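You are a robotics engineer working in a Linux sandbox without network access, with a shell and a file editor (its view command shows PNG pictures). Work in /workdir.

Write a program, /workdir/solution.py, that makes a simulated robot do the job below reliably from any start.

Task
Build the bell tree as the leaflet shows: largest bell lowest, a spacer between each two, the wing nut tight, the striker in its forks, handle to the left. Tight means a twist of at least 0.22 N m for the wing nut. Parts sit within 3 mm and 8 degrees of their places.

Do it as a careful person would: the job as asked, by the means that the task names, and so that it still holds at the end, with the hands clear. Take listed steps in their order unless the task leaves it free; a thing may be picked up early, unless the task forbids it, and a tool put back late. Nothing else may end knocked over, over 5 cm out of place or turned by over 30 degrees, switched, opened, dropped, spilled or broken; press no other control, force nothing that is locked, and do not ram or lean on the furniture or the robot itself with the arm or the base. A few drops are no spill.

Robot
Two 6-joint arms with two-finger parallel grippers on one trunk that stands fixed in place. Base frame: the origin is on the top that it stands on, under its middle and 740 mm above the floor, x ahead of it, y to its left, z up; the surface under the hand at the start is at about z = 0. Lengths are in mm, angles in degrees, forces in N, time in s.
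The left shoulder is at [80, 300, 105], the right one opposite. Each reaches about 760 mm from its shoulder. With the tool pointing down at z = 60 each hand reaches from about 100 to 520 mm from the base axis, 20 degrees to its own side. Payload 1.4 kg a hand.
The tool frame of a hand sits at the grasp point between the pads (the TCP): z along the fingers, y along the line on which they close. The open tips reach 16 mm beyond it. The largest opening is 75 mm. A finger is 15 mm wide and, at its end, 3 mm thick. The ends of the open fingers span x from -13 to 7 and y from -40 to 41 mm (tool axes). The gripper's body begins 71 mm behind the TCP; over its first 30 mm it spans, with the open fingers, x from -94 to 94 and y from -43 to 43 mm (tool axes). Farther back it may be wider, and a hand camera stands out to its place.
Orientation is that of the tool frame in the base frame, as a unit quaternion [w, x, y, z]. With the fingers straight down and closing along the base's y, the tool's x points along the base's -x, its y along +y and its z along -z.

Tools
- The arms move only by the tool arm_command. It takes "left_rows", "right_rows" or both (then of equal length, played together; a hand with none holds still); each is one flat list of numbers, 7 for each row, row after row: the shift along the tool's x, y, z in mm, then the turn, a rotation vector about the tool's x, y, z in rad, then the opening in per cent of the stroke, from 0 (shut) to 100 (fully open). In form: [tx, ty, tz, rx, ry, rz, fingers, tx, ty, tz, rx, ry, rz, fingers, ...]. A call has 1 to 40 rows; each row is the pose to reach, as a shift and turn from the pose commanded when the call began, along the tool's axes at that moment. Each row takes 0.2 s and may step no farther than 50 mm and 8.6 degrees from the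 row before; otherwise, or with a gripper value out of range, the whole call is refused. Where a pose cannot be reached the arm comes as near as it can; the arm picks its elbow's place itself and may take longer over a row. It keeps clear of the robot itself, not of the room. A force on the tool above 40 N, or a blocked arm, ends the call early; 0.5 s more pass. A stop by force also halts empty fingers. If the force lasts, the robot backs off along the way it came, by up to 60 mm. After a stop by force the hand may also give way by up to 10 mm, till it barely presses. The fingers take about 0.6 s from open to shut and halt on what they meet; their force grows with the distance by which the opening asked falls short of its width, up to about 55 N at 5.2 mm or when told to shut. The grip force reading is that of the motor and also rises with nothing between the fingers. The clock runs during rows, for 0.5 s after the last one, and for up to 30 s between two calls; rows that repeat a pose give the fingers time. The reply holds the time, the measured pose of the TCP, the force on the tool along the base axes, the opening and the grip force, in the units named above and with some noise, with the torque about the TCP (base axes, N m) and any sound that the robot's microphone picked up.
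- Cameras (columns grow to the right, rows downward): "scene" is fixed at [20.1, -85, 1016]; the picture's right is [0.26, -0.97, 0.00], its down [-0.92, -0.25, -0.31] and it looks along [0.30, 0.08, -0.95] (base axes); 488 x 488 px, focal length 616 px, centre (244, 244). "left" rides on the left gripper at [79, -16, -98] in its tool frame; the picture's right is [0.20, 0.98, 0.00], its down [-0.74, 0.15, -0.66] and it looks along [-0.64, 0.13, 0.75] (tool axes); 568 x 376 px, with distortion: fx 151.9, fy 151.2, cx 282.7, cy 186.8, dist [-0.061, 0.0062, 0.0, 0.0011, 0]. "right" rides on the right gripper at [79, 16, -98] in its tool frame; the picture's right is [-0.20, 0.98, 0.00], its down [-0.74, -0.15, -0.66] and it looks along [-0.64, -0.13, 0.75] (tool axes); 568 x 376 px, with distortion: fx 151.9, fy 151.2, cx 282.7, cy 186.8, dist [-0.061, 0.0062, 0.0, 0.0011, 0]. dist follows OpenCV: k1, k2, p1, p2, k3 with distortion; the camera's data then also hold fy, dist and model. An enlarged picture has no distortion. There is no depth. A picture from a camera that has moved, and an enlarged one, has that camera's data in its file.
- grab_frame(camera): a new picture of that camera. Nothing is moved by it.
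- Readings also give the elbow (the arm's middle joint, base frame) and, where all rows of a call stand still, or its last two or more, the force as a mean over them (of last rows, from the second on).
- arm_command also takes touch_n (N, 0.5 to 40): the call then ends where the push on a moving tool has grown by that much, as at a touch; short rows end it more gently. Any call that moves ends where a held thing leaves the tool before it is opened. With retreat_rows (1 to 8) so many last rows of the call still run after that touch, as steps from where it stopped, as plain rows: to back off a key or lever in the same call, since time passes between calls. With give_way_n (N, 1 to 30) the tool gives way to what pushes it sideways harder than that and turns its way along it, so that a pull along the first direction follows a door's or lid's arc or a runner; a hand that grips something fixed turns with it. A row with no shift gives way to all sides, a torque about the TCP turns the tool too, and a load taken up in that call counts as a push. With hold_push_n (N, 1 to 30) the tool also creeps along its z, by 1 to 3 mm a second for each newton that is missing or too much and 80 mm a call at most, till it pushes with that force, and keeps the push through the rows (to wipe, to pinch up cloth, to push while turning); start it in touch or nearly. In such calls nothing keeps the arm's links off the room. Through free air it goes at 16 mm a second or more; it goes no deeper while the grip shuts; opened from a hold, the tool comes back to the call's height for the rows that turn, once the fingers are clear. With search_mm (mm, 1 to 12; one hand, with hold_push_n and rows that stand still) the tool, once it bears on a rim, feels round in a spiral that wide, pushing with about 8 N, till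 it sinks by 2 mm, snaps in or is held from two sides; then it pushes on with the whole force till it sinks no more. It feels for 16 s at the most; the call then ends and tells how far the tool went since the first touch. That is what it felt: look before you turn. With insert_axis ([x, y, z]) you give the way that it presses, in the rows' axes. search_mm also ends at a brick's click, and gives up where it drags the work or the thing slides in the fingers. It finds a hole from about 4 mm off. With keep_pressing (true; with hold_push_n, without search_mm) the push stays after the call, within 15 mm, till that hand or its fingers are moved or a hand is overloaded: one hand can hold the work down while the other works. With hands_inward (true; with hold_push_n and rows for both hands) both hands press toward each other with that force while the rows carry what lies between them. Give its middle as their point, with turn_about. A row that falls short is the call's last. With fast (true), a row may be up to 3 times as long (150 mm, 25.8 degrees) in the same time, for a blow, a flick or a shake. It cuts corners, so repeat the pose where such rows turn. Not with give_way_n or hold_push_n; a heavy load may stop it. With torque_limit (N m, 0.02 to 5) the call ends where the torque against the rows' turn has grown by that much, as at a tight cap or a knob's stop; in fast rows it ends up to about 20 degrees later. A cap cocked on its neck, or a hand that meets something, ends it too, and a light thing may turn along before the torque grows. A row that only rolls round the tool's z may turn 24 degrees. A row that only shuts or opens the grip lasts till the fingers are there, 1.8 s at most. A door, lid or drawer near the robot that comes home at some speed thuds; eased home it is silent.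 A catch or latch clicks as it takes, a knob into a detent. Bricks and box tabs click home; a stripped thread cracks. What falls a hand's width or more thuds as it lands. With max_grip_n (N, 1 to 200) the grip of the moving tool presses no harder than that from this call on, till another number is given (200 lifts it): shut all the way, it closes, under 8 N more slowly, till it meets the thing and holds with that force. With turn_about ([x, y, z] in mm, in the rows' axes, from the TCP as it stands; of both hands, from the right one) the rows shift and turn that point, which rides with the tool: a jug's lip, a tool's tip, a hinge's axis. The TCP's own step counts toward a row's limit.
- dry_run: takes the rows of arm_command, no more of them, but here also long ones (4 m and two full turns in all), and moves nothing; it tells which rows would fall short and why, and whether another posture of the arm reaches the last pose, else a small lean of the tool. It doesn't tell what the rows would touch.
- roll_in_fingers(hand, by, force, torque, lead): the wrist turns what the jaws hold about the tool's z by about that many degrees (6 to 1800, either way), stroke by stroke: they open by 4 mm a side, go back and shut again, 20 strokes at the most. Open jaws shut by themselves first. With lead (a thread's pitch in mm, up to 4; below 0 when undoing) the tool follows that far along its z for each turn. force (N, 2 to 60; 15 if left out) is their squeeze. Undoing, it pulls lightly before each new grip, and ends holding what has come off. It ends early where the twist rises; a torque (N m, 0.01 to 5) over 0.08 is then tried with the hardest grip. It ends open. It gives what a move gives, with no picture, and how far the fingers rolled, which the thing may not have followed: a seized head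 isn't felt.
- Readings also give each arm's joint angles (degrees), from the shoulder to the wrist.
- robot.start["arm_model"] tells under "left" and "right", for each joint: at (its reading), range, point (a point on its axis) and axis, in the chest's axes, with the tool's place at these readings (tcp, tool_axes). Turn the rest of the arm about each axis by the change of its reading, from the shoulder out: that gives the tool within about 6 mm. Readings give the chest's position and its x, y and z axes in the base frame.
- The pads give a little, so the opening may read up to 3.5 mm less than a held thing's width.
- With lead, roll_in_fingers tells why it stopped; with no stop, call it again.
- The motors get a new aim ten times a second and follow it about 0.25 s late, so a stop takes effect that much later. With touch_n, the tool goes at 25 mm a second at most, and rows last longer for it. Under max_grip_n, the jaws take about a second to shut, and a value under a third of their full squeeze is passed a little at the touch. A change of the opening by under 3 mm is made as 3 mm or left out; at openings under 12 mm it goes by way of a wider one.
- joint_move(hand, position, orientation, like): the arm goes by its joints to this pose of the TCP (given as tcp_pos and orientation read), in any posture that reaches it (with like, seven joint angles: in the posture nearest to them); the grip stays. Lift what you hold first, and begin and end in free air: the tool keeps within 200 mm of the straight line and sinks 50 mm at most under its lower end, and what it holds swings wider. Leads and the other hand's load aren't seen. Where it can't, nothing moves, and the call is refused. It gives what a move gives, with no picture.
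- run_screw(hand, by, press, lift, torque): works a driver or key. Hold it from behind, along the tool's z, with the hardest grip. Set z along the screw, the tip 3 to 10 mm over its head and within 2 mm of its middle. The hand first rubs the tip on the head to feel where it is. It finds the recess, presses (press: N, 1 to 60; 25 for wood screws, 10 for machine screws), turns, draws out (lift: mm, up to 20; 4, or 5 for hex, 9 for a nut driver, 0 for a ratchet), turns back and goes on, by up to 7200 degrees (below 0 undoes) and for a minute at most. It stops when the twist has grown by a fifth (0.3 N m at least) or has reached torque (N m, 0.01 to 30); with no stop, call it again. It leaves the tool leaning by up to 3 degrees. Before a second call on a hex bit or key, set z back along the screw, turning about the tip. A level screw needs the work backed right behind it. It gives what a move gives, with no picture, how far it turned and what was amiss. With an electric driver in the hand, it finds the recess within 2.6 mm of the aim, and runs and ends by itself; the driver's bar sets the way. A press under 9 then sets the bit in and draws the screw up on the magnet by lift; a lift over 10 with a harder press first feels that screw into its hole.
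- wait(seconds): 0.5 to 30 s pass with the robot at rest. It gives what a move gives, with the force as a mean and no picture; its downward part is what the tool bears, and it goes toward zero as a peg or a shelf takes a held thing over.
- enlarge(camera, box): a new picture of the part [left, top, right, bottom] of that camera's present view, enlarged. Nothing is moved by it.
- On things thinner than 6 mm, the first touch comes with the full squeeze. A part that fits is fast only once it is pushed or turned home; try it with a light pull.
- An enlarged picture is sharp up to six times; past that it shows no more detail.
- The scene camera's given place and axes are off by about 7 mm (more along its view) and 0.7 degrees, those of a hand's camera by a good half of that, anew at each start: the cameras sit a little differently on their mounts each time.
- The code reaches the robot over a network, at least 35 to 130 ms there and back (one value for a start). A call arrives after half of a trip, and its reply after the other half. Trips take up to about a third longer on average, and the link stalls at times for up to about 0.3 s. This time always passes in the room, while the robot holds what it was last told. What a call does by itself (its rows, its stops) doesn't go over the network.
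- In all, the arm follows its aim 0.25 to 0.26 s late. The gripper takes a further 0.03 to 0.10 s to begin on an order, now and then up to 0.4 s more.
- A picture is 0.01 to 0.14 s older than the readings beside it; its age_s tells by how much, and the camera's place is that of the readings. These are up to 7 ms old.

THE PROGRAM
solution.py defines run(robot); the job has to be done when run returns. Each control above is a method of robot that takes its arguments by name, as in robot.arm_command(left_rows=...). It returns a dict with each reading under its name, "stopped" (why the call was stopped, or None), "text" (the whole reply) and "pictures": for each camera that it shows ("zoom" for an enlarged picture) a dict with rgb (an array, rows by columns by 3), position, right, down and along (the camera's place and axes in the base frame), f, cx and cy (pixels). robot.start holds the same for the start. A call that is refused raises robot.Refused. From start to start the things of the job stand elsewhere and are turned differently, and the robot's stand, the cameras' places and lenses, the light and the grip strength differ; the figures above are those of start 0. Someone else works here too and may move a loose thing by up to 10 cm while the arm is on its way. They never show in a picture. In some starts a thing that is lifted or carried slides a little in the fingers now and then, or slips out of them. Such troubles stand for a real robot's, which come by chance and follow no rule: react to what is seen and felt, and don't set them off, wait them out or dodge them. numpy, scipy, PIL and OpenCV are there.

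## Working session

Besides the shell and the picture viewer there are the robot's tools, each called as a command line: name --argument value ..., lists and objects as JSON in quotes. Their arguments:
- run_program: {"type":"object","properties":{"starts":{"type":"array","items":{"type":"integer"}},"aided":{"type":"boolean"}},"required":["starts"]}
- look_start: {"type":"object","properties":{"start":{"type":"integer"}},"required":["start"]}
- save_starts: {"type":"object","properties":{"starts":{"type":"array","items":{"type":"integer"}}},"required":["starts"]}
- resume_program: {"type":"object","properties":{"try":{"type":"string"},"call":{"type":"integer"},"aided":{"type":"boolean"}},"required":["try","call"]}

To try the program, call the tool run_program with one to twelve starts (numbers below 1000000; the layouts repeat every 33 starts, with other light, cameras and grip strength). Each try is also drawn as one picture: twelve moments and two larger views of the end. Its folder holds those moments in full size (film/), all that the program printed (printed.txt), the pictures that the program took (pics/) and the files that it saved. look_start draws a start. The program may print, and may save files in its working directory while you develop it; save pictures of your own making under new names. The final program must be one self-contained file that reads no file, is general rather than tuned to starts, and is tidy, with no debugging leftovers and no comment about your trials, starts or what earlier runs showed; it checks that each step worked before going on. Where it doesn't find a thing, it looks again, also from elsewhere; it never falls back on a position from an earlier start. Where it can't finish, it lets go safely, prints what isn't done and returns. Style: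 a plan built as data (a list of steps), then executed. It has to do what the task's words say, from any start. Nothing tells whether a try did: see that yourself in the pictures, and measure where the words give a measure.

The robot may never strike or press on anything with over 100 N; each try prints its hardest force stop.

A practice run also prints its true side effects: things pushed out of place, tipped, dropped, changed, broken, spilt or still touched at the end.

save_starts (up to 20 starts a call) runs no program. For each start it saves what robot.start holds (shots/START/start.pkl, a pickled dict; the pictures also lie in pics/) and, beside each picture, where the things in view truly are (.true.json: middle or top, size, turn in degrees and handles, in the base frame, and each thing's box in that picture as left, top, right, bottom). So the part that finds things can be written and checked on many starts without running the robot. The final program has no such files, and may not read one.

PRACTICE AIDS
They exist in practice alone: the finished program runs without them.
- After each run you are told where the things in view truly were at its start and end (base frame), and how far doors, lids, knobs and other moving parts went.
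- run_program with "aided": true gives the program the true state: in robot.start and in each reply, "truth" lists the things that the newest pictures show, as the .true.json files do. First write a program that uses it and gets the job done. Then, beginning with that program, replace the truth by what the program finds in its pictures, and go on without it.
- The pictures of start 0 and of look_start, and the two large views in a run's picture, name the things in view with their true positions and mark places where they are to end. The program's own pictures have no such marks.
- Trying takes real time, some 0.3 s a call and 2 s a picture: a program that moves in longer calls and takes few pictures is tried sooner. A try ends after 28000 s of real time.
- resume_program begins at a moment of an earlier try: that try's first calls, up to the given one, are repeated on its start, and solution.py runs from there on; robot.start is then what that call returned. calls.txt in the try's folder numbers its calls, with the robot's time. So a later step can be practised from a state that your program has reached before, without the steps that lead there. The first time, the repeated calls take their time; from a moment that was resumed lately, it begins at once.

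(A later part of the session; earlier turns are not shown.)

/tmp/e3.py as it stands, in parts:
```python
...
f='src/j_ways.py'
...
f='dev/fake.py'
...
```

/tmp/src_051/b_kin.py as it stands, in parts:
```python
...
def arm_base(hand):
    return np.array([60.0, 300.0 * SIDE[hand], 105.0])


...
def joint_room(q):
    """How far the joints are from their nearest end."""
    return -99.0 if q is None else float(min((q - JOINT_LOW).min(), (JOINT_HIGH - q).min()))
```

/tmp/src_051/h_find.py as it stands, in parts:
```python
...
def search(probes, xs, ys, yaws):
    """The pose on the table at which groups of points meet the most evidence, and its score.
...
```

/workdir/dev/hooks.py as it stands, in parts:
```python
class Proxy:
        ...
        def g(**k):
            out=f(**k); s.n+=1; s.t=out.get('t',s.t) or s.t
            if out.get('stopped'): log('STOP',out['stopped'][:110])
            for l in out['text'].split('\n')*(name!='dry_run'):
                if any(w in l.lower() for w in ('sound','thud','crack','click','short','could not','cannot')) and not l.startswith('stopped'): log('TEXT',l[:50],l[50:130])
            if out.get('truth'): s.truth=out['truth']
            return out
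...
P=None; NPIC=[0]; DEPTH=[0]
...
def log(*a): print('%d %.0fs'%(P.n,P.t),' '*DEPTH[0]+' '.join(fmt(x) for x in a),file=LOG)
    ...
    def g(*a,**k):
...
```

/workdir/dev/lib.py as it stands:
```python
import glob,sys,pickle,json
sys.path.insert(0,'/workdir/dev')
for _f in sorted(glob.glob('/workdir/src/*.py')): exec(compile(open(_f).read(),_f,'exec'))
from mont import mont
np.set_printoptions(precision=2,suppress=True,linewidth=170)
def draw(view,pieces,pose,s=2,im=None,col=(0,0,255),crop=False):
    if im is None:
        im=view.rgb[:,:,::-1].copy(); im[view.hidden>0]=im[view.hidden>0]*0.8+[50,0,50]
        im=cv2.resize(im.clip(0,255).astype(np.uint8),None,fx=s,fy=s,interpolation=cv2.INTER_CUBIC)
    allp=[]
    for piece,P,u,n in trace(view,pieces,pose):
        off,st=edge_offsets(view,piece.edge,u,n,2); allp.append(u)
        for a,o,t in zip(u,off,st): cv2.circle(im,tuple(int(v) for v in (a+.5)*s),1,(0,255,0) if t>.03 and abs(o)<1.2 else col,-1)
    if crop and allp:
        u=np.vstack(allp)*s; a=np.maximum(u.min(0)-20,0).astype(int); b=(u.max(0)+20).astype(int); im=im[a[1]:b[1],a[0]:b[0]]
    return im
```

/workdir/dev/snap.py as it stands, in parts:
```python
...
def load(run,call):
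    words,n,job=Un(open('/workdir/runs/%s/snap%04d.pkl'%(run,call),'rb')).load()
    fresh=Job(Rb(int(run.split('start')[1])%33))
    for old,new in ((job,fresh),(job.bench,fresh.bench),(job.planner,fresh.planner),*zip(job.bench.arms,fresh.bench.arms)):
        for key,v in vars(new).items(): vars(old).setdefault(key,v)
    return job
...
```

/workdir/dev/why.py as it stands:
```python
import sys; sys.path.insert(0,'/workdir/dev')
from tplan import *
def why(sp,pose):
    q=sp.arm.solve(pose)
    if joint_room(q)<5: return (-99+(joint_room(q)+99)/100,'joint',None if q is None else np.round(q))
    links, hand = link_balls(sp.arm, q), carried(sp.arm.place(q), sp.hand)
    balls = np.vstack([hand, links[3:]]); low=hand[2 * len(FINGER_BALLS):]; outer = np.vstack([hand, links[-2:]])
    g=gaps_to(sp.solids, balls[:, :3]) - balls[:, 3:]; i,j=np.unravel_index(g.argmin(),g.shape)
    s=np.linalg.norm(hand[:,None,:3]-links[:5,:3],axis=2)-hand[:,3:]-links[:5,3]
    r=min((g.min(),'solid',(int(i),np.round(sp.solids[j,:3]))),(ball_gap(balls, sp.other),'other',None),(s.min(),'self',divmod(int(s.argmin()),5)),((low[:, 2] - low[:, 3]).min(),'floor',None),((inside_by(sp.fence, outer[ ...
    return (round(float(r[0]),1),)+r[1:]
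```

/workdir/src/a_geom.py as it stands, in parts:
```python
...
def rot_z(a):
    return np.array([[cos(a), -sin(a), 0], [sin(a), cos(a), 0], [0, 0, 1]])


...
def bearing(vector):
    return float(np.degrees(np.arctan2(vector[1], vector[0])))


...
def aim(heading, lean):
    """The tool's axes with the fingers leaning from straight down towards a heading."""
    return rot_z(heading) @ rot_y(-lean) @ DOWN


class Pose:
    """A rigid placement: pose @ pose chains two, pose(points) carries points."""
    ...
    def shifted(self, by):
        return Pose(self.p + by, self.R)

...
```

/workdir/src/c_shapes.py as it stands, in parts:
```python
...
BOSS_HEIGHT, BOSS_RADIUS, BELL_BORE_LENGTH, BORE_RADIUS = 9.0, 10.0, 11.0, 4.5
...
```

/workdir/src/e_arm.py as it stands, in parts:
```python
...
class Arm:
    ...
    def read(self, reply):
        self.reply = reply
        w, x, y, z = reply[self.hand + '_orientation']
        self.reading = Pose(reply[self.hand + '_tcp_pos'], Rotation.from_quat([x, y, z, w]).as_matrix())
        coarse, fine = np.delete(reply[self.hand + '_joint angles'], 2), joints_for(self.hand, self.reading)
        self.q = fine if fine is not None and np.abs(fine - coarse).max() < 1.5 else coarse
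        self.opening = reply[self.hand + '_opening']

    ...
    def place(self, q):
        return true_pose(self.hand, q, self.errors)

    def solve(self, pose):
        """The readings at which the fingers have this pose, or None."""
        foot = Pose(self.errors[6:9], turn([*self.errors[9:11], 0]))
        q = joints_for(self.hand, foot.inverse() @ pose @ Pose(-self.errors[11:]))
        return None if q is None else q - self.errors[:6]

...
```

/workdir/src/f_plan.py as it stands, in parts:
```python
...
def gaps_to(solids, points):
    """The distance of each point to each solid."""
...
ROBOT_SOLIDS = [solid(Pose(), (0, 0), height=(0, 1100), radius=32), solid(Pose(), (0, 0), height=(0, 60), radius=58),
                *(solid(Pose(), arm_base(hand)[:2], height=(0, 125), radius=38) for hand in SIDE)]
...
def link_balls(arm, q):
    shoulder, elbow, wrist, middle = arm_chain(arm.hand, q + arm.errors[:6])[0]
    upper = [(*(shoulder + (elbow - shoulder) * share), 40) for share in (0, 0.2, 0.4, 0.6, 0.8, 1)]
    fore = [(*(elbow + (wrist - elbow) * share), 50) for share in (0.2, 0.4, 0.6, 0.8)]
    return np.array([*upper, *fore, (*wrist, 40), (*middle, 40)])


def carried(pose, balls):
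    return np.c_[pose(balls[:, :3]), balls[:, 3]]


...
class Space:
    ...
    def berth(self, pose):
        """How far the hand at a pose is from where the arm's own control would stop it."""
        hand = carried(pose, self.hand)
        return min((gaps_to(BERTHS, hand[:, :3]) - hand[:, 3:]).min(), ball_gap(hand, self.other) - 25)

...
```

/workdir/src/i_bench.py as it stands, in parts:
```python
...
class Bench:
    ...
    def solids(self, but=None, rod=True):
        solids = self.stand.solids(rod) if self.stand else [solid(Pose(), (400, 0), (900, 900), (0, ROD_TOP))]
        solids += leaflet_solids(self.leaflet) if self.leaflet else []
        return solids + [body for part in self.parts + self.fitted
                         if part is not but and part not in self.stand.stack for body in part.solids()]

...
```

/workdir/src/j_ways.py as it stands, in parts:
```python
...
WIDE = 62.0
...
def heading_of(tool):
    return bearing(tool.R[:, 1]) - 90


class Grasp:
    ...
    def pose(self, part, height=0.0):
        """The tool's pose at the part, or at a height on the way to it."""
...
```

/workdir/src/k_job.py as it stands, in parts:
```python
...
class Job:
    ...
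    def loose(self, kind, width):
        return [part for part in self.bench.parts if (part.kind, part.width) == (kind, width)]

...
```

```bash
cd /workdir; pkill xargs; pkill -f fake.py; tail -n +29 /tmp/fake.txt | cut -c1-250; grep -E "adjust|SURVEY|inspect -> 64" runs/054_start196/log.txt | tail -5; grep STEP runs/054_start196/log.txt | tail -4; cat > /tmp/t10.py <<'E'
import sys; sys.path.insert(0,'/workdir/dev')
from snap import *
import re
run=sys.argv[1]
n=int(re.search(r'^(\d+) .*STEP put the 64',open('/workdir/runs/%s/log.txt'%run).read(),re.M).group(1))
job=load(run,n); b=job.bench; pl=job.planner
part=job.loose('bell',64)[0]; print(part.pose.p); arm=b.arms[1]; print(arm.errors)
neck, others = part.pose(part.neck * Z), np.array(b.solids(but=part))
space, outward = pl.space(arm, WIDE, but=part), bearing(neck - arm_base(arm.hand))
out=[]
for aside, lean, roll in itertools.product((-28, -20, -12, -5, 5, 12, 20, 28), range(60, 86, 5), (35, 50, 65)):
    R = aim(outward + aside, lean) @ rot_z(roll * np.sign(aside))
    lower, along = -np.sign(R[2, 1]), rot_z(outward + aside) @ X
    push = rot_z(90 * np.sign(aside)) @ along
    tool = Pose(neck + 9 * along - (BOSS_RADIUS + 6) * push + Z - R @ [5, lower * WIDE / 2, 16], R)
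    shift = 65 * rot_z(25 * np.sign(aside)) @ push
    path = part.pose(10 * Z) + np.linspace(0, 1, 5)[:, None] * shift
    w=[why(space,p) for p in (tool, tool.shifted(25 * Z), tool.shifted(shift))]
    out.append((min(x[0] for x in w),aside,lean,roll,round(gaps_to(others, path).min()-32),min(w,key=lambda x:x[0]),[round(joint_room(arm.solve(p))) for p in (tool, tool.shifted(25 * Z), tool.shifted(shift))]))
for o in sorted(out,key=lambda o:-o[0])[:25]: print(o)
E
python3 /tmp/t10.py 054_start196
```

```text
41 62s adjust 10 misfit 1.1 <[ 421.7 -250.3    0. ] y-62 t0>
41 62s adjust 10 misfit 1.1 <[ 421.7 -250.3    0. ] y-62 t0>
41 62s adjust 10 misfit 1.1 <[ 421.7 -250.3    0. ] y-62 t0>
70 87s  inspect -> 64 mm bell<[ 784.2 -326.     1.3] y0 t0> 1.00/81 
70 87s SURVEY 4 missing [] stand <[ 421.7 -250.3    0. ] y-62 t0>
402 482s STEP put a spacer on the 72 mm bell
468 539s STEP put the 64 mm bell on the rod
493 610s STEP 
493 610s STEP 
[ 784.22 -326.02    1.35]
[  0.11  -0.86  -0.89  -3.33   1.51   1.3  -18.76   0.86  -0.45  -0.27   0.9    0.42  -0.17  -0.35]
(22.1, 5, 75, 65, -9, (22.1, 'floor', None), [11, 8, 36])
(13.1, 5, 80, 65, -9, (13.1, 'floor', None), [19, 19, 41])
(13.1, 12, 80, 65, -2, (13.1, 'floor', None), [9, 8, 39])
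(11.4, 5, 75, 50, -9, (11.4, 'solid', (0, array([715., -15.,  28.]))), [11, 8, 35])
(9.8, 5, 80, 50, -9, (9.8, 'floor', None), [20, 19, 41])
(9.8, 12, 80, 50, -2, (9.8, 'floor', None), [13, 11, 41])
(4.0, 5, 85, 65, -9, (4.0, 'floor', None), [24, 24, 44])
(4.0, 12, 85, 65, -2, (4.0, 'floor', None), [16, 16, 43])
(-0.2, 5, 85, 50, -9, (-0.2, 'floor', None), [26, 26, 45])
(-0.2, 12, 85, 50, -2, (-0.2, 'floor', None), [19, 19, 44])
(-0.2, 20, 85, 50, 7, (-0.2, 'floor', None), [6, 5, 42])
(-1.7, 5, 75, 35, -9, (-1.7, 'floor', None), [12, 10, 35])
(-12.0, 5, 80, 35, -9, (-12.0, 'floor', None), [22, 21, 41])
(-12.0, 12, 80, 35, -2, (-12.0, 'floor', None), [16, 15, 42])
(-12.7, -5, 75, 50, 45, (-12.7, 'solid', (51, array([ 433., -243.,   89.]))), [11, 8, 35])
(-14.4, -5, 80, 50, 45, (-14.4, 'floor', None), [20, 19, 41])
(-19.4, -5, 75, 35, 45, (-19.4, 'floor', None), [13, 10, 35])
(-21.5, -5, 75, 65, 45, (-21.5, 'solid', (51, array([ 433., -243.,   89.]))), [11, 8, 36])
(-21.6, -5, 80, 65, 45, (-21.6, 'solid', (51, array([ 433., -243.,   89.]))), [19, 19, 41])
(-21.6, -5, 85, 65, 45, (-21.6, 'solid', (51, array([ 433., -243.,   89.]))), [25, 25, 44])
(-22.2, 5, 85, 35, -9, (-22.2, 'floor', None), [27, 27, 45])
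(-22.2, 12, 85, 35, -2, (-22.2, 'floor', None), [23, 22, 46])
(-22.2, 20, 85, 35, 7, (-22.2, 'floor', None), [13, 13, 44])
(-24.7, -5, 85, 50, 45, (-24.7, 'floor', None), [26, 26, 45])
(-25.0, -12, 80, 50, 45, (-25.0, 'solid', (51, array([ 433., -243.,   89.]))), [13, 11, 41])
```

```bash
cd /workdir; awk '$1>=555 && $1<=580' runs/054_start192/log.txt | cut -c1-200; cat runs/054_start192/stops.txt | head -32; echo; awk '$1>=528 && $1<=560' runs/054_start171/log.txt | cut -c1-220; head -22 runs/054_start171/stops.txt
```

```text
556 672s move z171 off [ 1.8 -2.7  3.4] 0.7 deg op 34.60 F [ 0.  -1.1 -2.2]
558 672s  sight_near -> <[ 395.  -294.4    1.8] y-142 t1> 0.87/300 0.75/436 
559 672s sight_fitted -> <[ 403.  -304.3  125.9] y-142 t0> 0.84/59 
559 672s STEP put the 64 mm bell on the rod
559 672s > sweep 64 mm bell<[ 715.1 -347.9    0.7] y0 t0> right <[ 724.2 -353.1   53.9] y117 t115> [-42.5  49.2   0. ]
560 680s  STOP stopped in row 18 (right hand): the arm was blocked; the commanded pose is now the measure
560 680s    AT <[ 730.7 -349.4   98.6] y116 t113> q [-13.   68.3  34.1  20.7  62.6  51.4] F [ 4.2 -1.2 -0.1] op 61.50
560 680s TROUBLE in sweep the right arm was stopped on its way 
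560 680s > recover
565 685s > sweep 64 mm bell<[ 715.1 -347.9    0.7] y0 t0> right <[ 724.2 -353.1   53.9] y117 t115> [-42.5  49.2   0. ]
568 690s   inspect -> 64 mm bell<[ 727.4 -355.6    7.3] y0 t1> 1.00/104 
568 690s  confirm right 64 mm bell<[ 727.4 -355.6    7.3] y0 t1> -> False  
568 690s > sweep 64 mm bell<[ 727.4 -355.6    7.3] y0 t1> right <[ 728.8 -362.9   58.8] y118 t100> [-48.5  43.3   0. ]
570 694s   inspect -> 64 mm bell<[ 724.4 -356.5    4.9] y0 t1> 1.00/119 
570 694s  confirm right 64 mm bell<[ 724.4 -356.5    4.9] y0 t1> -> True  
571 695s  move z56 off [-0.4  0.5  0.1] 0.6 deg op 61.50 F [1.1 0.6 1.4]
572 699s  move z51 off [ 5.6 -3.9  2. ] 1.2 deg op 61.50 F [ 4.6 -1.7 -0.7]
573 700s  move z79 off [  2.7  -0.1 -12.1] 0.9 deg op 61.50 F [-1.6  0.9 -1.8]
574 700s   inspect -> 64 mm bell<[ 685.1 -322.2    3.2] y0 t1> 0.99/107 
574 700s  confirm right 64 mm bell<[ 685.1 -322.2    3.2] y0 t1> -> True  
574 700s > take 64 mm bell<[ 685.1 -322.2    3.2] y0 t1> right lean 50 turned 0 bank 0 short 0 at [ 0.   0.  22.5]
579 708s   inspect -> 64 mm bell<[ 687.6 -319.3    6.2] y-0 t1> 0.99/136 
579 708s  confirm right 64 mm bell<[ 687.6 -319.3    6.2] y-0 t1> -> True  
560 t: 679.6
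left_tcp_pos: [261.2, 301.9, 262.9]
left_orientation: [0.24, -0.02, 0.97, -0.007]
left_ft_force: [1.0, 0.1, 0.2]
left_mean force: [0.22, -0.11, 0.0]
left_moment: [-0.01, -0.01, -0.04]
left_opening: 75.0
left_grip_force: 0.0
left_joint angles: [-1.6, -21.8, 0.0, 90.2, 83.7, 89.0, 1.0]
left_elbow: [-18.1, 298.0, 350.0]
right_tcp_pos: [741.7, -348.0, 73.3]
right_orientation: [0.369, 0.36, 0.783, 0.349]
right_ft_force: [4.2, -1.2, -0.1]
right_mean force: [-4.96, 1.1, -0.17]
right_moment: [-0.01, 0.07, 0.01]
right_opening: 61.5
right_grip_force: 0.1
right_joint angles: [-13.0, 68.1, 0.0, 34.5, 20.3, 62.6, 51.4]
right_elbow: [317.9, -360.1, 202.8]
right joints allow a turn about the tool's z of: [60.0, -170.0]
chest position: [0.0, 0.2, 104.9]
chest axes: [[1.0, 0.0, 0.0], [0.0, 1.0, 0.0], [0.0, 0.0, 1.0]]
stops so far: 1
stopped in row 18 (right hand): the arm was blocked; the commanded pose is now the measured one [[  7.5  -2.5  97.3  62.3 109.7  32.5]
 [  2.   11.   71.1  71.   95.4  10.5]
 [  2.   11.   71.1  71.   95.4  10.5]
 [-13.5  68.8  36.8  19.   61.5  52.1]]

529 612s   inspect -> spacer<[108.3 188.6   1.3] y-0 t0> 1.00/55 
529 612s  confirm right spacer<[108.3 188.6   1.3] y-0 t0> -> True  
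535 615s  TEXT right hand out of reach, approached as far as the  arm can: row 1 (row 1: the arm would meet the robot's body; short by 16.0 mm and
536 616s  TEXT right hand out of reach, approached as far as the  arm can: row 1 (row 1: the arm would meet the robot's body; short by 4.0 mm and 
537 617s  TEXT right hand out of reach, approached as far as the  arm can: row 1 (row 1: the arm would meet the robot's body; short by 4.0 mm and 
538 618s  TEXT right hand out of reach, approached as far as the  arm can: row 1 (row 1: the arm would meet the robot's body; short by 4.0 mm and 
539 619s  move z28 off [-0.9  1.1 -2.4] 0.3 deg op 37.90 F [-0.4 -2.5 -0.4]
540 619s  refit spacer moved [-0.7  0.4 -0.1] turn [-0.2  0.4 -0. ] 0.99/74
541 620s  STOP stopped in row 4 (right hand): the force on the tool passed its limit at 40 N (the reading
541 620s    AT <[111.1 173.5  18.2] y-52 t141> q [ 76.3  34.8  86.1  34.1  57.5 -49.3] F [ 0.5 -1.1  2.6] op 37.70
541 620s TROUBLE in take the right hand was stopped 0.99/74
541 620s > recover
550 628s > take spacer<[107.5 189.    1.2] y-0 t1> right lean 45 turned 140 bank 0 short 0 at [0.  0.  4.5]
556 633s   inspect -> spacer<[108.5 188.8   1.1] y-0 t1> 1.00/53 
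556 633s  confirm right spacer<[108.5 188.8   1.1] y-0 t1> -> True  
560 635s  move z29 off [0.7 1.2 0.4] 0.4 deg op 37.90 F [-0.2 -0.3  0.5]
541 t: 620.3
left_tcp_pos: [268.1, 299.8, 278.4]
left_orientation: [0.282, -0.034, 0.958, -0.034]
left_ft_force: [-0.6, 0.0, 0.3]
left_moment: [-0.02, 0.0, -0.01]
left_opening: 35.5
left_grip_force: 0.0
left_joint angles: [-4.1, -23.0, 0.0, 88.7, 81.7, 85.2, 1.4]
left_elbow: [-23.0, 294.0, 347.9]
right_tcp_pos: [115.2, 184.4, 25.0]
right_orientation: [-0.138, 0.861, -0.375, -0.314]
right_ft_force: [0.5, -1.1, 2.6]
right_moment: [0.05, -0.11, -0.04]
right_opening: 37.7
right_grip_force: 0.0
right_joint angles: [76.3, 34.7, 0.0, 86.2, 33.9, 57.5, -49.2]
right_elbow: [99.9, -134.0, 322.2]
right joints allow a turn about the tool's z of: [170.0, -60.0]
chest position: [0.0, 0.0, 105.0]
chest axes: [[1.0, 0.0, 0.0], [0.0, 1.0, 0.0], [0.0, 0.0, 1.0]]
stops so far: 1, the hardest at 40 N
stopped in row 4 (right hand): the force on the tool passed its limit at 40 N (the readings are from after the stop); the commanded pose is now the measured one [[ 77.7  34.2  85.   33.8  59.3 -49.1]
```

```bash
cd /workdir; grep -E "^5[012]. " runs/054_start171/log.txt | cut -c1-200 | tail -12; sed -n 22,30p runs/054_start171/stops.txt; grep adjust runs/054_start171/log.txt | tail -1; cat > /tmp/t10.py <<'E'
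import sys; sys.path.insert(0,'/workdir/dev')
from snap import *
n=max(int(f[-8:-4]) for f in glob.glob('/workdir/runs/054_start171/snap*') if int(f[-8:-4])<529)
job=load('054_start171',n); b=job.bench; a=b.arms[1]; print(a.errors, b.arms[0].errors)
part=job.loose('spacer',0)[0]; sp=job.planner.space(a,38,but=part)
for p in b.parts: print(p,p.pose.p)
for q in ([76.3,34.8,86.1,34.1,57.5,-49.3],[77.7,34.2,85.,33.8,59.3,-49.1]):
    q=np.array(q); P=a.place(q); print(P.p,heading_of(P),why(sp,P),sp.berth(P),'cam',P(a.mount.p),'tips',P([[5,19,16],[5,-19,16]]))
    h=carried(P,sp.hand); g=gaps_to(np.array(ROBOT_SOLIDS),h[:,:3])-h[:,3:]; print(g.min(0),g.argmin(0))
    l=link_balls(a,q); print(gaps_to(sp.solids,l[:,:3]).min(1)-l[:,3])
print(b.stand.pose.p,b.stand.pose.yaw)
E
python3 /tmp/t10.py; ls runs/054_start171/ | grep -E "^d05(29|4[01])"
```

```text
514 597s  move z173 off [-1.   0.4 -0.3] 0.4 deg op 18.70 seat [ -0.6  -1.2 167.1] F [2.7 3.2 1.3]
514 597s  FEEL bell right h53 lean 30 [0 0] -> [ -1.1   0.4 167.7] calls 19
514 597s enter -> <[284.8  -1.9  -0.6] y-18 t0>  cpu 3
515 599s move z148 off [-0.8  0.5 -0.5] 0.5 deg op 18.70 seat [ -0.6  -0.9 142.7] F [2.4 2.2 0.8]
516 600s move z142 off [-1.4  0.3  0.5] 0.4 deg op 18.70 seat [ -0.7  -1.5 137. ] F [1.5 2.7 0. ]
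518 603s move z183 off [ 3.  -2.   4.6] 1.0 deg op 34.80 F [-0.6  0.3 -2.1]
520 603s  sight_near -> <[286.   -3.1   0.4] y-18 t0> 0.90/330 0.83/568 
521 603s sight_fitted -> <[289.9   9.3 118.6] y-18 t1> 0.94/171 
521 603s STEP put a spacer on the 64 mm bell
524 603s > take spacer<[112.8 189.8  -0.6] y0 t0> right lean 40 turned 130 bank 0 short 0 at [0.  0.  4.5]
529 612s   inspect -> spacer<[108.3 188.6   1.3] y-0 t0> 1.00/55 
529 612s  confirm right spacer<[108.3 188.6   1.3] y-0 t0> -> True  
stopped in row 4 (right hand): the force on the tool passed its limit at 40 N (the readings are from after the stop); the commanded pose is now the measured one [[ 77.7  34.2  85.   33.8  59.3 -49.1]
 [ 76.7  35.4  86.9  30.5  58.7 -49. ]]
37 56s adjust 10 misfit 1.4 <[285.   -3.8   0. ] y-18 t0>
[ 0.48  0.18 -0.23  0.16  0.46  4.11  0.65 -8.35 -4.11 -1.   -0.25  0.56  0.72 -1.53] [ 1.4   0.12  0.39  1.2   3.19 -3.03  7.68 -1.58 -1.53  0.75 -0.45  0.9   0.56 -0.9 ]
striker [ 132.18 -118.53    8.39]
spacer [112.79 189.81  -0.58]
56 mm bell [ 315.8  -156.86   -3.2 ]
nut [327.29 170.2   -0.21]
[110.99 173.65  18.13] -229.982186381344 (23.7, 'other', None) -4.05763102152136 cam [179.06  68.26  44.49] tips [[ 91.94 165.64   3.46]
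 [121.01 190.05   1.62]]
[104.22  84.81  57.75 331.66] [25 25 21 43]
[-58.   -13.7   38.96  91.73 115.    94.06  57.94  45.45  50.49  71.35 112.73 114.97]
[105.59 181.98  27.59] -229.48425610306288 (15.8, 'other', None) -13.609619031542579 cam [173.71  76.5   53.43] tips [[ 87.12 174.21  12.09]
 [116.01 198.9   11.86]]
[103.84  87.4   47.66 337.88] [25 25 21 43]
[-58.   -13.63  39.01  91.78 114.09  92.45  53.98  39.11  42.81  63.66 105.73 122.94]
[285.98  -3.05   0.  ] -17.576579678916488
d0529_169_inspect.jpg
d0541_170_take.jpg
```

```bash
cd /workdir; awk '$1>=630 && $1<=1290' runs/054_start168/log.txt | grep -v "refit\|inspect" | cut -c1-210 | head -70
```

```text
632 708s  move z190 off [ 0.7  0.3 -0.1] 0.1 deg op 18.30 F [-1.4 -0.1 -1.8]
634 708s  sight_near -> <[ 379.  -280.7    0.8] y-5 t0> 0.89/389 0.89/389 
634 708s   seat [ -0.5   0.6 181.8]
635 710s  move z176 off [-0.6  0.7 -0.2] 0.8 deg op 18.30 seat [ -1.1   0.9 168.6] F [2.4 1.  0.3]
635 710s  FEEL bell right h-44 lean 50 [-1.20 0] -> [ -1.8   0.6 167.8] calls 21
635 710s enter -> <[ 379.  -280.7    0.8] y-5 t0>  cpu 5
636 712s move z151 off [-0.5 -0.3  8.1] 1.2 deg op 18.30 seat [ -0.5  -0.4 152.7] F [0.2 1.3 0.1]
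637 716s wobble -> None  
638 717s move z145 off [-2.   0.9 -0.6] 1.1 deg op 18.30 seat [ -1.1   1.4 137.3] F [2.9 1.7 0.3]
640 720s move z177 off [1.1 0.  2.2] 0.7 deg op 35.30 F [ 0.9 -0.8 -1.8]
642 720s  sight_near -> <[ 379.9 -278.1    2. ] y-5 t0> 0.93/339 0.84/539 
643 720s sight_fitted -> <[ 381.1 -265.   120. ] y-5 t1> 0.92/173 
643 720s STEP put a spacer on the 64 mm bell
652 720s > take spacer<[ 107.4 -190.5    0.4] y-0 t0> right lean -12 turned 40 bank 0 short 0 at [0.  0.  4.5]
656 730s  TEXT right hand out of reach, approached as far as the  arm can: row 16 (row 16: the arm would meet the robot's body; short by 3.0 mm an
657 731s  TEXT right hand out of reach, approached as far as the  arm can: row 1 (row 1: the arm would meet the robot's body; short by 4.0 mm and 
658 732s  TEXT right hand out of reach, approached as far as the  arm can: row 1 (row 1: the arm would meet the robot's body; short by 4.0 mm and 
660 733s  TEXT right hand out of reach, approached as far as the  arm can: row 1 (row 1: the arm would meet the robot's body; short by 4.0 mm and 
661 733s  confirm right spacer<[ 105.6 -191.3    2.5] y-0 t0> -> True  
665 735s  TEXT right hand out of reach, approached as far as the  arm can: row 3 (row 3: the arm would meet the robot's body; short by 13.0 mm and
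667 736s  TEXT right hand out of reach, approached as far as the  arm can: row 1 (row 1: the arm would meet the robot's body; short by 11.0 mm and
668 737s  TEXT right hand out of reach, approached as far as the  arm can: row 1 (row 1: the arm would meet the robot's body; short by 13.0 mm and
670 739s  TEXT right hand out of reach, approached as far as the  arm can: row 1 (row 1: the arm would meet the robot's body; short by 13.0 mm and
672 740s  TEXT right hand out of reach, approached as far as the  arm can: row 1 (row 1: the arm would meet the robot's body; short by 14.0 mm and
673 741s  TEXT right hand out of reach, approached as far as the  arm can: row 1 (row 1: the arm would meet the robot's body; short by 12.0 mm and
675 743s  TEXT right hand out of reach, approached as far as the  arm can: row 1 (row 1: the arm would meet the robot's body; short by 13.0 mm and
675 743s  move z28 off [-0.2 -0.7 11.9] 0.9 deg op 38.20 F [1.1 1.2 0.7]
677 744s  TEXT right hand out of reach, approached as far as the  arm can: row 2 (row 2: the arm would meet the robot's body; short by 11.0 mm and
679 746s  TEXT right hand out of reach, approached as far as the  arm can: row 1 (row 1: the arm would meet the robot's body; short by 16.0 mm and
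681 747s  TEXT right hand out of reach, approached as far as the  arm can: row 1 (row 1: the arm would meet the robot's body; short by 17.0 mm and
683 749s  TEXT right hand out of reach, approached as far as the  arm can: row 1 (row 1: the arm would meet the robot's body; short by 18.0 mm and
685 751s  TEXT right hand out of reach, approached as far as the  arm can: row 1 (row 1: the arm would meet the robot's body; short by 17.0 mm and
686 751s  TEXT right hand out of reach, approached as far as the  arm can: row 1 (row 1: the arm would meet the robot's body; short by 18.0 mm and
688 753s  TEXT right hand out of reach, approached as far as the  arm can: row 1 (row 1: the arm would meet the robot's body; short by 17.0 mm and
689 754s  move z11 off [-0.7 -0.9 28.4] 1.0 deg op 38.20 F [-0.2 -0.3  0.9]
691 755s  TEXT right hand out of reach, approached as far as the  arm can: row 1 (row 1: the arm would meet the robot's body; short by 9.0 mm and 
693 756s  TEXT right hand out of reach, approached as far as the  arm can: row 1 (row 1: the arm would meet the robot's body; short by 19.0 mm and
695 758s  TEXT right hand out of reach, approached as far as the  arm can: row 1 (row 1: the arm would meet the robot's body; short by 18.0 mm and
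696 759s  TEXT right hand out of reach, approached as far as the  arm can: row 1 (row 1: the arm would meet the robot's body; short by 18.0 mm and
698 760s  TEXT right hand out of reach, approached as far as the  arm can: row 1 (row 1: the arm would meet the robot's body; short by 16.0 mm and
699 761s  TEXT right hand out of reach, approached as far as the  arm can: row 1 (row 1: the arm would meet the robot's body; short by 20.0 mm and
701 763s  TEXT right hand out of reach, approached as far as the  arm can: row 1 (row 1: the arm would meet the robot's body; short by 18.0 mm and
702 764s  move z5 off [-1.  -0.5 34.4] 1.0 deg op 38.20 F [-0.7  0.1  0.3]
702 764s TROUBLE in take the right hand does not get to the spacer 0.99/67 0.99/67
702 764s > recover
721 770s > take spacer<[ 106.4 -191.4    2.1] y-0 t0> right lean -12 turned 40 bank 0 short 0 at [0.  0.  4.5]
725 778s  TEXT right hand out of reach, approached as far as the  arm can: row 2 (row 2: the arm would meet the robot's body; short by 14.0 mm and
727 779s  TEXT right hand out of reach, approached as far as the  arm can: row 1 (row 1: the arm would meet the robot's body; short by 11.0 mm and
728 780s  TEXT right hand out of reach, approached as far as the  arm can: row 1 (row 1: the arm would meet the robot's body; short by 10.0 mm and
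730 782s  TEXT right hand out of reach, approached as far as the  arm can: row 1 (row 1: the arm would meet the robot's body; short by 13.0 mm and
731 782s  TEXT right hand out of reach, approached as far as the  arm can: row 1 (row 1: the arm would meet the robot's body; short by 11.0 mm and
733 784s  TEXT right hand out of reach, approached as far as the  arm can: row 1 (row 1: the arm would meet the robot's body; short by 12.0 mm and
734 785s  TEXT right hand out of reach, approached as far as the  arm can: row 1 (row 1: the arm would meet the robot's body; short by 10.0 mm and
736 786s  confirm right spacer<[ 106.2 -191.6    2.3] y-0 t0> -> True  
1172 843s > recover
1184 848s > take spacer<[ 106.2 -191.6    2.3] y-0 t0> right lean -12 turned 40 bank 0 short 0 at [0.  0.  4.5]
1188 855s  TEXT right hand out of reach, approached as far as the  arm can: row 10 (row 10: the arm would meet the robot's body; short by 4.0 mm an
1190 856s  confirm right spacer<[ 105.9 -191.6    2.1] y-0 t0> -> True  
1196 860s  move z27 off [-0.4 -1.6 -0.4] 0.7 deg op 38.20 F [ 0.1 -2.2  0.4]
1200 863s  move z11 off [-1.2  1.4 -0.3] 0.5 deg op 38.20 F [ 0.9 -0.3 -2.2]
1206 869s  move z5 off [-0.3 -0.6  0.4] 0.2 deg op 38.20 F [-1.3 -0.9 -0.5]
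1208 872s  move z50 off [ 3.7  0.6 -0.1] 1.0 deg op 17.60 F [-0.1  0.1 -1.6]
1209 872s  sight_held -> True 0.99/72 0.97/78 0.98/48 
1209 872s > put_down right
1211 879s  move z15 off [-0.9  0.3  0.2] 0.5 deg op 17.60 F [0.5 0.3 0.7]
1212 880s  move z-3 off [-0.3 -0.8  9.5] 0.1 deg op 17.60 seat [-159.6  221.4    3.6] F [0.7 1.4 8.3]
1215 884s  move z48 off [ 1.5 -1.2 -4.7] 0.8 deg op 37.60 F [ 0.1  0.7 -1.1]
1216 884s  confirm right spacer<[239.6 -31.2   4.6] y16 t0> -> True  
1216 884s > take spacer<[239.6 -31.2   4.6] y16 t0> right lean 30 turned 0 bank 0 short 0 at [0.  0.  4.5]
1219 891s  confirm right spacer<[240.2 -27.8   3.5] y16 t1> -> True  
```

```bash
cd /workdir; awk '$1>=708 && $1<=1100' runs/054_start132/log.txt | grep -v "inspect\|scan" | cut -c1-190 | head -120
```

```text
708 881s sight_fitted -> <[376.5  -6.  143.5] y-159 t1> 0.89/146 
708 881s STEP start the wing nut on the thread
713 881s > take nut<[190.6 207.9   6.9] y-2 t93> left lean -15 turned 180 bank 0 short 0 at [ 0.   0.  16.5]
719 893s  confirm left nut<[187.3 206.3   7.4] y-1 t91> -> True  
722 895s  move z24 off [-0.9  0.2  0.1] 0.5 deg op 60.70 F [ 0.5 -0.1  2. ]
723 895s  refit nut moved [-1.1  0.6  0.4] turn [ 3.8  2.6 -0.1] 0.78/303
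724 897s  move z8 off [-1.1 -0.2  0.1] 0.4 deg op 60.70 F [0.6 1.4 2.1]
725 897s  refit nut moved [-0.4  0.5  1. ] turn [-0.7 -0.7  0.1] 0.86/365
732 906s  move z3 off [0.4 0.8 1.1] 0.3 deg op 60.70 F [ 2.7 -6.3 16.4]
734 911s  move z48 off [ 0.4 -0.7 -1.3] 0.3 deg op 40.50 F [-0.8  0.4 -0.7]
735 911s   refit nut moved [-1.5  0.3 -0.6] turn [-12.1   0.8  -3.2] 0.76/285
735 911s  sight_held -> True 0.78/301 0.86/365 0.76/285 
735 911s > put_down left
739 922s  move z27 off [-0.2 -0.   1.4] 0.3 deg op 40.50 F [-2.3  1.4  2.8]
740 923s  move z9 off [ 1.1 -3.3 12.5] 2.2 deg op 40.50 seat [ 188.2 -112.7   14. ] F [-3.3  1.7  4. ]
743 927s  move z60 off [-1.   3.  -6.9] 1.8 deg op 60.70 F [-0.8 -0.7 -2.1]
744 927s  confirm left nut<[147.5  27.2  16.4] y113 t124> -> False  
748 927s > take nut<[147.5  27.2  16.4] y113 t124> left lean -32 turned 180 bank -14 short 0 at [ 0.   0.  16.5]
752 935s  confirm left nut<[147.5  26.6  13.4] y113 t126> -> True  
753 937s  move z27 off [ 0.7 -0.9  1.5] 0.7 deg op 54.60 F [ 0.5 -0.3  0.7]
754 937s  refit nut moved [-2.3 -0.2  0.1] turn [-0.1 -0.1 -0.4] 0.86/231
758 942s  move z13 off [ 0.4  1.8 -0.7] 0.5 deg op 54.60 F [0.6 3.9 3.3]
759 942s  refit nut moved [ 1.  -0.7  0.5] turn [-0.1  1.2  0.1] 0.85/255
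766 951s  move z9 off [1.1 2.3 1.4] 0.9 deg op 55.00 F [13.4 19.7 27.2]
768 956s TROUBLE in take the fingers missed the nut 0.86/231 0.85/255
768 956s > recover
776 962s > take nut<[146.5  25.7  13.8] y113 t124> right lean -15 turned 180 bank 14 short 0 at [ 0.   0.  16.5]
781 974s  confirm right nut<[140.3  27.   13.2] y169 t123> -> False  
789 974s > take nut<[140.3  27.   13.2] y169 t123> right lean 15 turned 180 bank 0 short 0 at [ 0.   0.  16.5]
795 984s  confirm right nut<[143.8  29.7  11.4] y169 t122> -> True  
798 988s  move z23 off [-0.3 -0.7 -1.7] 0.4 deg op 60.70 F [-1.3 -2.  -0.2]
799 988s  refit nut moved [-0.2 -0.1  0.1] turn [-0.6 -0.4 -0.6] 0.93/338
800 990s  move z7 off [-0.5 -0.5 -0.4] 0.2 deg op 60.70 F [0.5 1.1 0.6]
801 990s  refit nut moved [-0.3 -1.   0.1] turn [-0.6 -0.2 -0.5] 0.89/357
808 999s  move z1 off [ 0.3 -0.9  0.9] 0.4 deg op 60.50 F [-0.5 -2.1 11.4]
810 1003s  move z46 off [ 1.1  0.1 -1.6] 0.3 deg op 41.20 F [-0.3 -0.4 -2.9]
811 1003s   refit nut moved [-0.1  0.4 -0.4] turn [2.  1.7 1.2] 0.83/301
811 1003s  sight_held -> True 0.93/338 0.89/356 0.83/300 
811 1003s > put_down right
817 1012s  move z26 off [ 0.2  0.7 -1. ] 0.4 deg op 41.20 F [-0.2  0.7  0.8]
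818 1014s  move z8 off [ 0.5 -0.4  6.3] 0.3 deg op 41.20 seat [ 218.2 -122.2    7.5] F [-1.4 -0.9  6.2]
821 1018s  move z59 off [ 0.6  0.8 -1.1] 0.5 deg op 61.10 F [-0.3 -0.2 -1. ]
822 1018s  confirm right nut<[119.   30.7  15.4] y81 t125> -> False  
842 1018s > take nut<[119.   30.7  15.4] y81 t125> right lean 15 turned 180 bank 0 short 0 at [ 0.   0.  16.5]
849 1031s  confirm right nut<[120.3  30.9  13.2] y83 t122> -> True  
853 1033s  move z25 off [-0.9  0.5  0. ] 1.0 deg op 61.10 F [-0.2 -0.1  1. ]
854 1033s  refit nut moved [ 0.7 -0.5 -0.8] turn [-0.2  0.4 -0.2] 0.91/294
855 1036s  move z8 off [ 0.1  0.4 -0.9] 0.3 deg op 61.10 F [0.  0.6 1.2]
856 1036s  refit nut moved [ 1.3 -0.1  0.4] turn [-1.3  1.5 -1.5] 0.89/356
857 1038s  move z2 off [-0.2 -0.6  0.5] 0.4 deg op 61.10 F [0.  0.9 4.9]
859 1042s  move z47 off [ 0.3 -0.1 -1.8] 0.2 deg op 41.20 F [-0.6 -0.5 -2.3]
860 1042s   refit nut moved [-0.6  0.4 -0.6] turn [ 1.9  1.4 -0.3] 0.83/302
860 1042s  sight_held -> True 0.91/294 0.89/355 0.85/308 
860 1042s > put_down right
869 1052s  move z26 off [ 0.2 -0.1 -0.7] 0.3 deg op 41.20 F [-0.3  0.   0.5]
870 1053s  move z8 off [-2.  -0.5  6.8] 0.7 deg op 41.20 seat [ 220.4 -123.4    7.8] F [ 0.1 -1.7  5.6]
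873 1057s  move z59 off [0.4 1.9 0. ] 0.6 deg op 61.10 F [-0.1 -0.3 -2.1]
874 1057s  confirm right nut<[118.   30.7  15.6] y79 t125> -> False  
898 1057s > take nut<[118.   30.7  15.6] y79 t125> right lean 15 turned 180 bank 0 short 0 at [ 0.   0.  16.5]
905 1070s  confirm right nut<[121.1  30.8  13.6] y81 t122> -> True  
909 1072s  move z25 off [-1.   0.6  1. ] 0.5 deg op 61.10 F [-1.1  1.3  1.2]
910 1072s  refit nut moved [-0.1 -0.7 -1.2] turn [-0.   0.3  0.4] 0.92/296
911 1074s  move z8 off [-0.1 -0.9  0.2] 0.2 deg op 61.10 F [-0.2  0.5  0.8]
912 1074s  refit nut moved [-0.8 -0.3 -0.3] turn [-1.3  1.9 -1.1] 0.90/363
915 1079s  move z1 off [ 0.2 -0.4  0.8] 0.3 deg op 61.10 F [0.4 1.6 7.8]
917 1084s  move z46 off [ 0.8  0.4 -0.8] 0.4 deg op 41.40 F [ 0.2 -0.6 -2.1]
918 1084s   refit nut moved [ 0.2  0.3 -0.4] turn [1.  0.  0.3] 0.82/297
918 1084s  sight_held -> True 0.92/304 0.90/363 0.82/296 
918 1084s > put_down right
926 1093s  move z26 off [-0.3  0.4 -0.2] 0.3 deg op 41.40 F [ 0.3 -0.8  0.6]
927 1095s  move z8 off [-0.5 -0.   7.3] 0.5 deg op 41.40 seat [ 218.8 -122.9    8.5] F [ 0.9 -0.5  5.6]
930 1099s  move z59 off [-0.5  2.3  1.2] 0.5 deg op 61.30 F [ 0.7 -0.4 -0.6]
931 1099s  confirm right nut<[117.2  30.9  15.4] y79 t124> -> False  
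956 1099s > take nut<[117.2  30.9  15.4] y79 t124> right lean 15 turned 180 bank 0 short 0 at [ 0.   0.  16.5]
963 1111s  confirm right nut<[119.3  31.6  13.5] y81 t122> -> True  
971 1118s  move z25 off [ 0.5 -1.   1.3] 0.5 deg op 61.30 F [-0.2 -0.2 -1. ]
972 1118s  refit nut moved [ 2.1 -0.8  0.1] turn [-0.3  0.6 -0.5] 0.89/288
973 1120s  move z9 off [ 0.   1.1 -0.6] 0.3 deg op 61.30 F [-1.3  0.4  1.7]
974 1120s  refit nut moved [ 0.  -0.8 -0.7] turn [-1.9  1.8 -1.5] 0.92/360
980 1128s  move z2 off [-0.4  0.6  0.1] 0.2 deg op 61.10 F [-0.6  1.   4.7]
982 1132s  move z47 off [ 0.4 -0.4  0.3] 0.2 deg op 41.20 F [ 0.2 -0.5 -1.6]
983 1132s   refit nut moved [ 0.6  0.4 -0.1] turn [2.4 2.  0.2] 0.84/299
983 1132s  sight_held -> True 0.92/305 0.92/360 0.84/299 
983 1132s > put_down right
991 1142s  move z26 off [-0.1  0.4 -0.3] 0.4 deg op 41.20 F [0.1 0.9 0.6]
992 1144s  move z8 off [0.7 1.2 6.5] 0.4 deg op 41.20 seat [ 217.2 -123.5    7.6] F [ 0.  -0.1  5.8]
995 1148s  move z59 off [1.4 2.5 1.7] 0.3 deg op 61.10 F [-0.6  0.4 -1.2]
996 1148s  confirm right nut<[119.6  32.5  15.7] y80 t125> -> False  
1010 1148s > take nut<[119.6  32.5  15.7] y80 t125> right lean 15 turned 180 bank 0 short 0 at [ 0.   0.  16.5]
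1017 1159s  confirm right nut<[120.8  32.9  13.6] y83 t123> -> True  
1021 1162s  move z25 off [-1.8 -1.4  0.2] 0.3 deg op 61.10 F [ 1.1 -0.2  0.9]
1022 1162s  refit nut moved [ 0.3 -1.3 -0.8] turn [0.1 0.7 0.4] 0.91/305
1023 1164s  move z8 off [ 0.7 -0.5  0.4] 0.3 deg op 61.10 F [-0.5  1.1  1.2]
1024 1164s  refit nut moved [ 1.6 -0.3  0.2] turn [-1.6  1.5 -1.7] 0.90/352
1027 1168s  move z2 off [0.3 0.8 0.1] 0.3 deg op 61.10 F [-0.2 -1.6  0.4]
1029 1172s  move z47 off [-0.1 -1.3 -0.5] 0.5 deg op 41.60 F [-0.3 -0.2 -2. ]
1030 1172s   refit nut moved [-0.4  0.4 -0. ] turn [ 1.7 -0.2  1.1] 0.85/306
1030 1172s  sight_held -> True 0.91/305 0.92/357 0.85/306 
1030 1172s > put_down right
1036 1178s  STOP stopped in row 13 (right hand): the held thing left the tool; the commanded pose is now th
1036 1178s    AT <[126.   30.9  72.1] y169 t139> q [57.  31.3 93.8 73.6 52.7 60.9] F [-0.5 -0.1  0.7] op 25.80
1036 1178s TROUBLE in put_down the right arm was stopped on its way 
1036 1178s > recover
1088 1283s SURVEY 14 missing [[nut 0]] stand <[372.4   6.5   0. ] y-159 t0>
1088 1283s > recover
```

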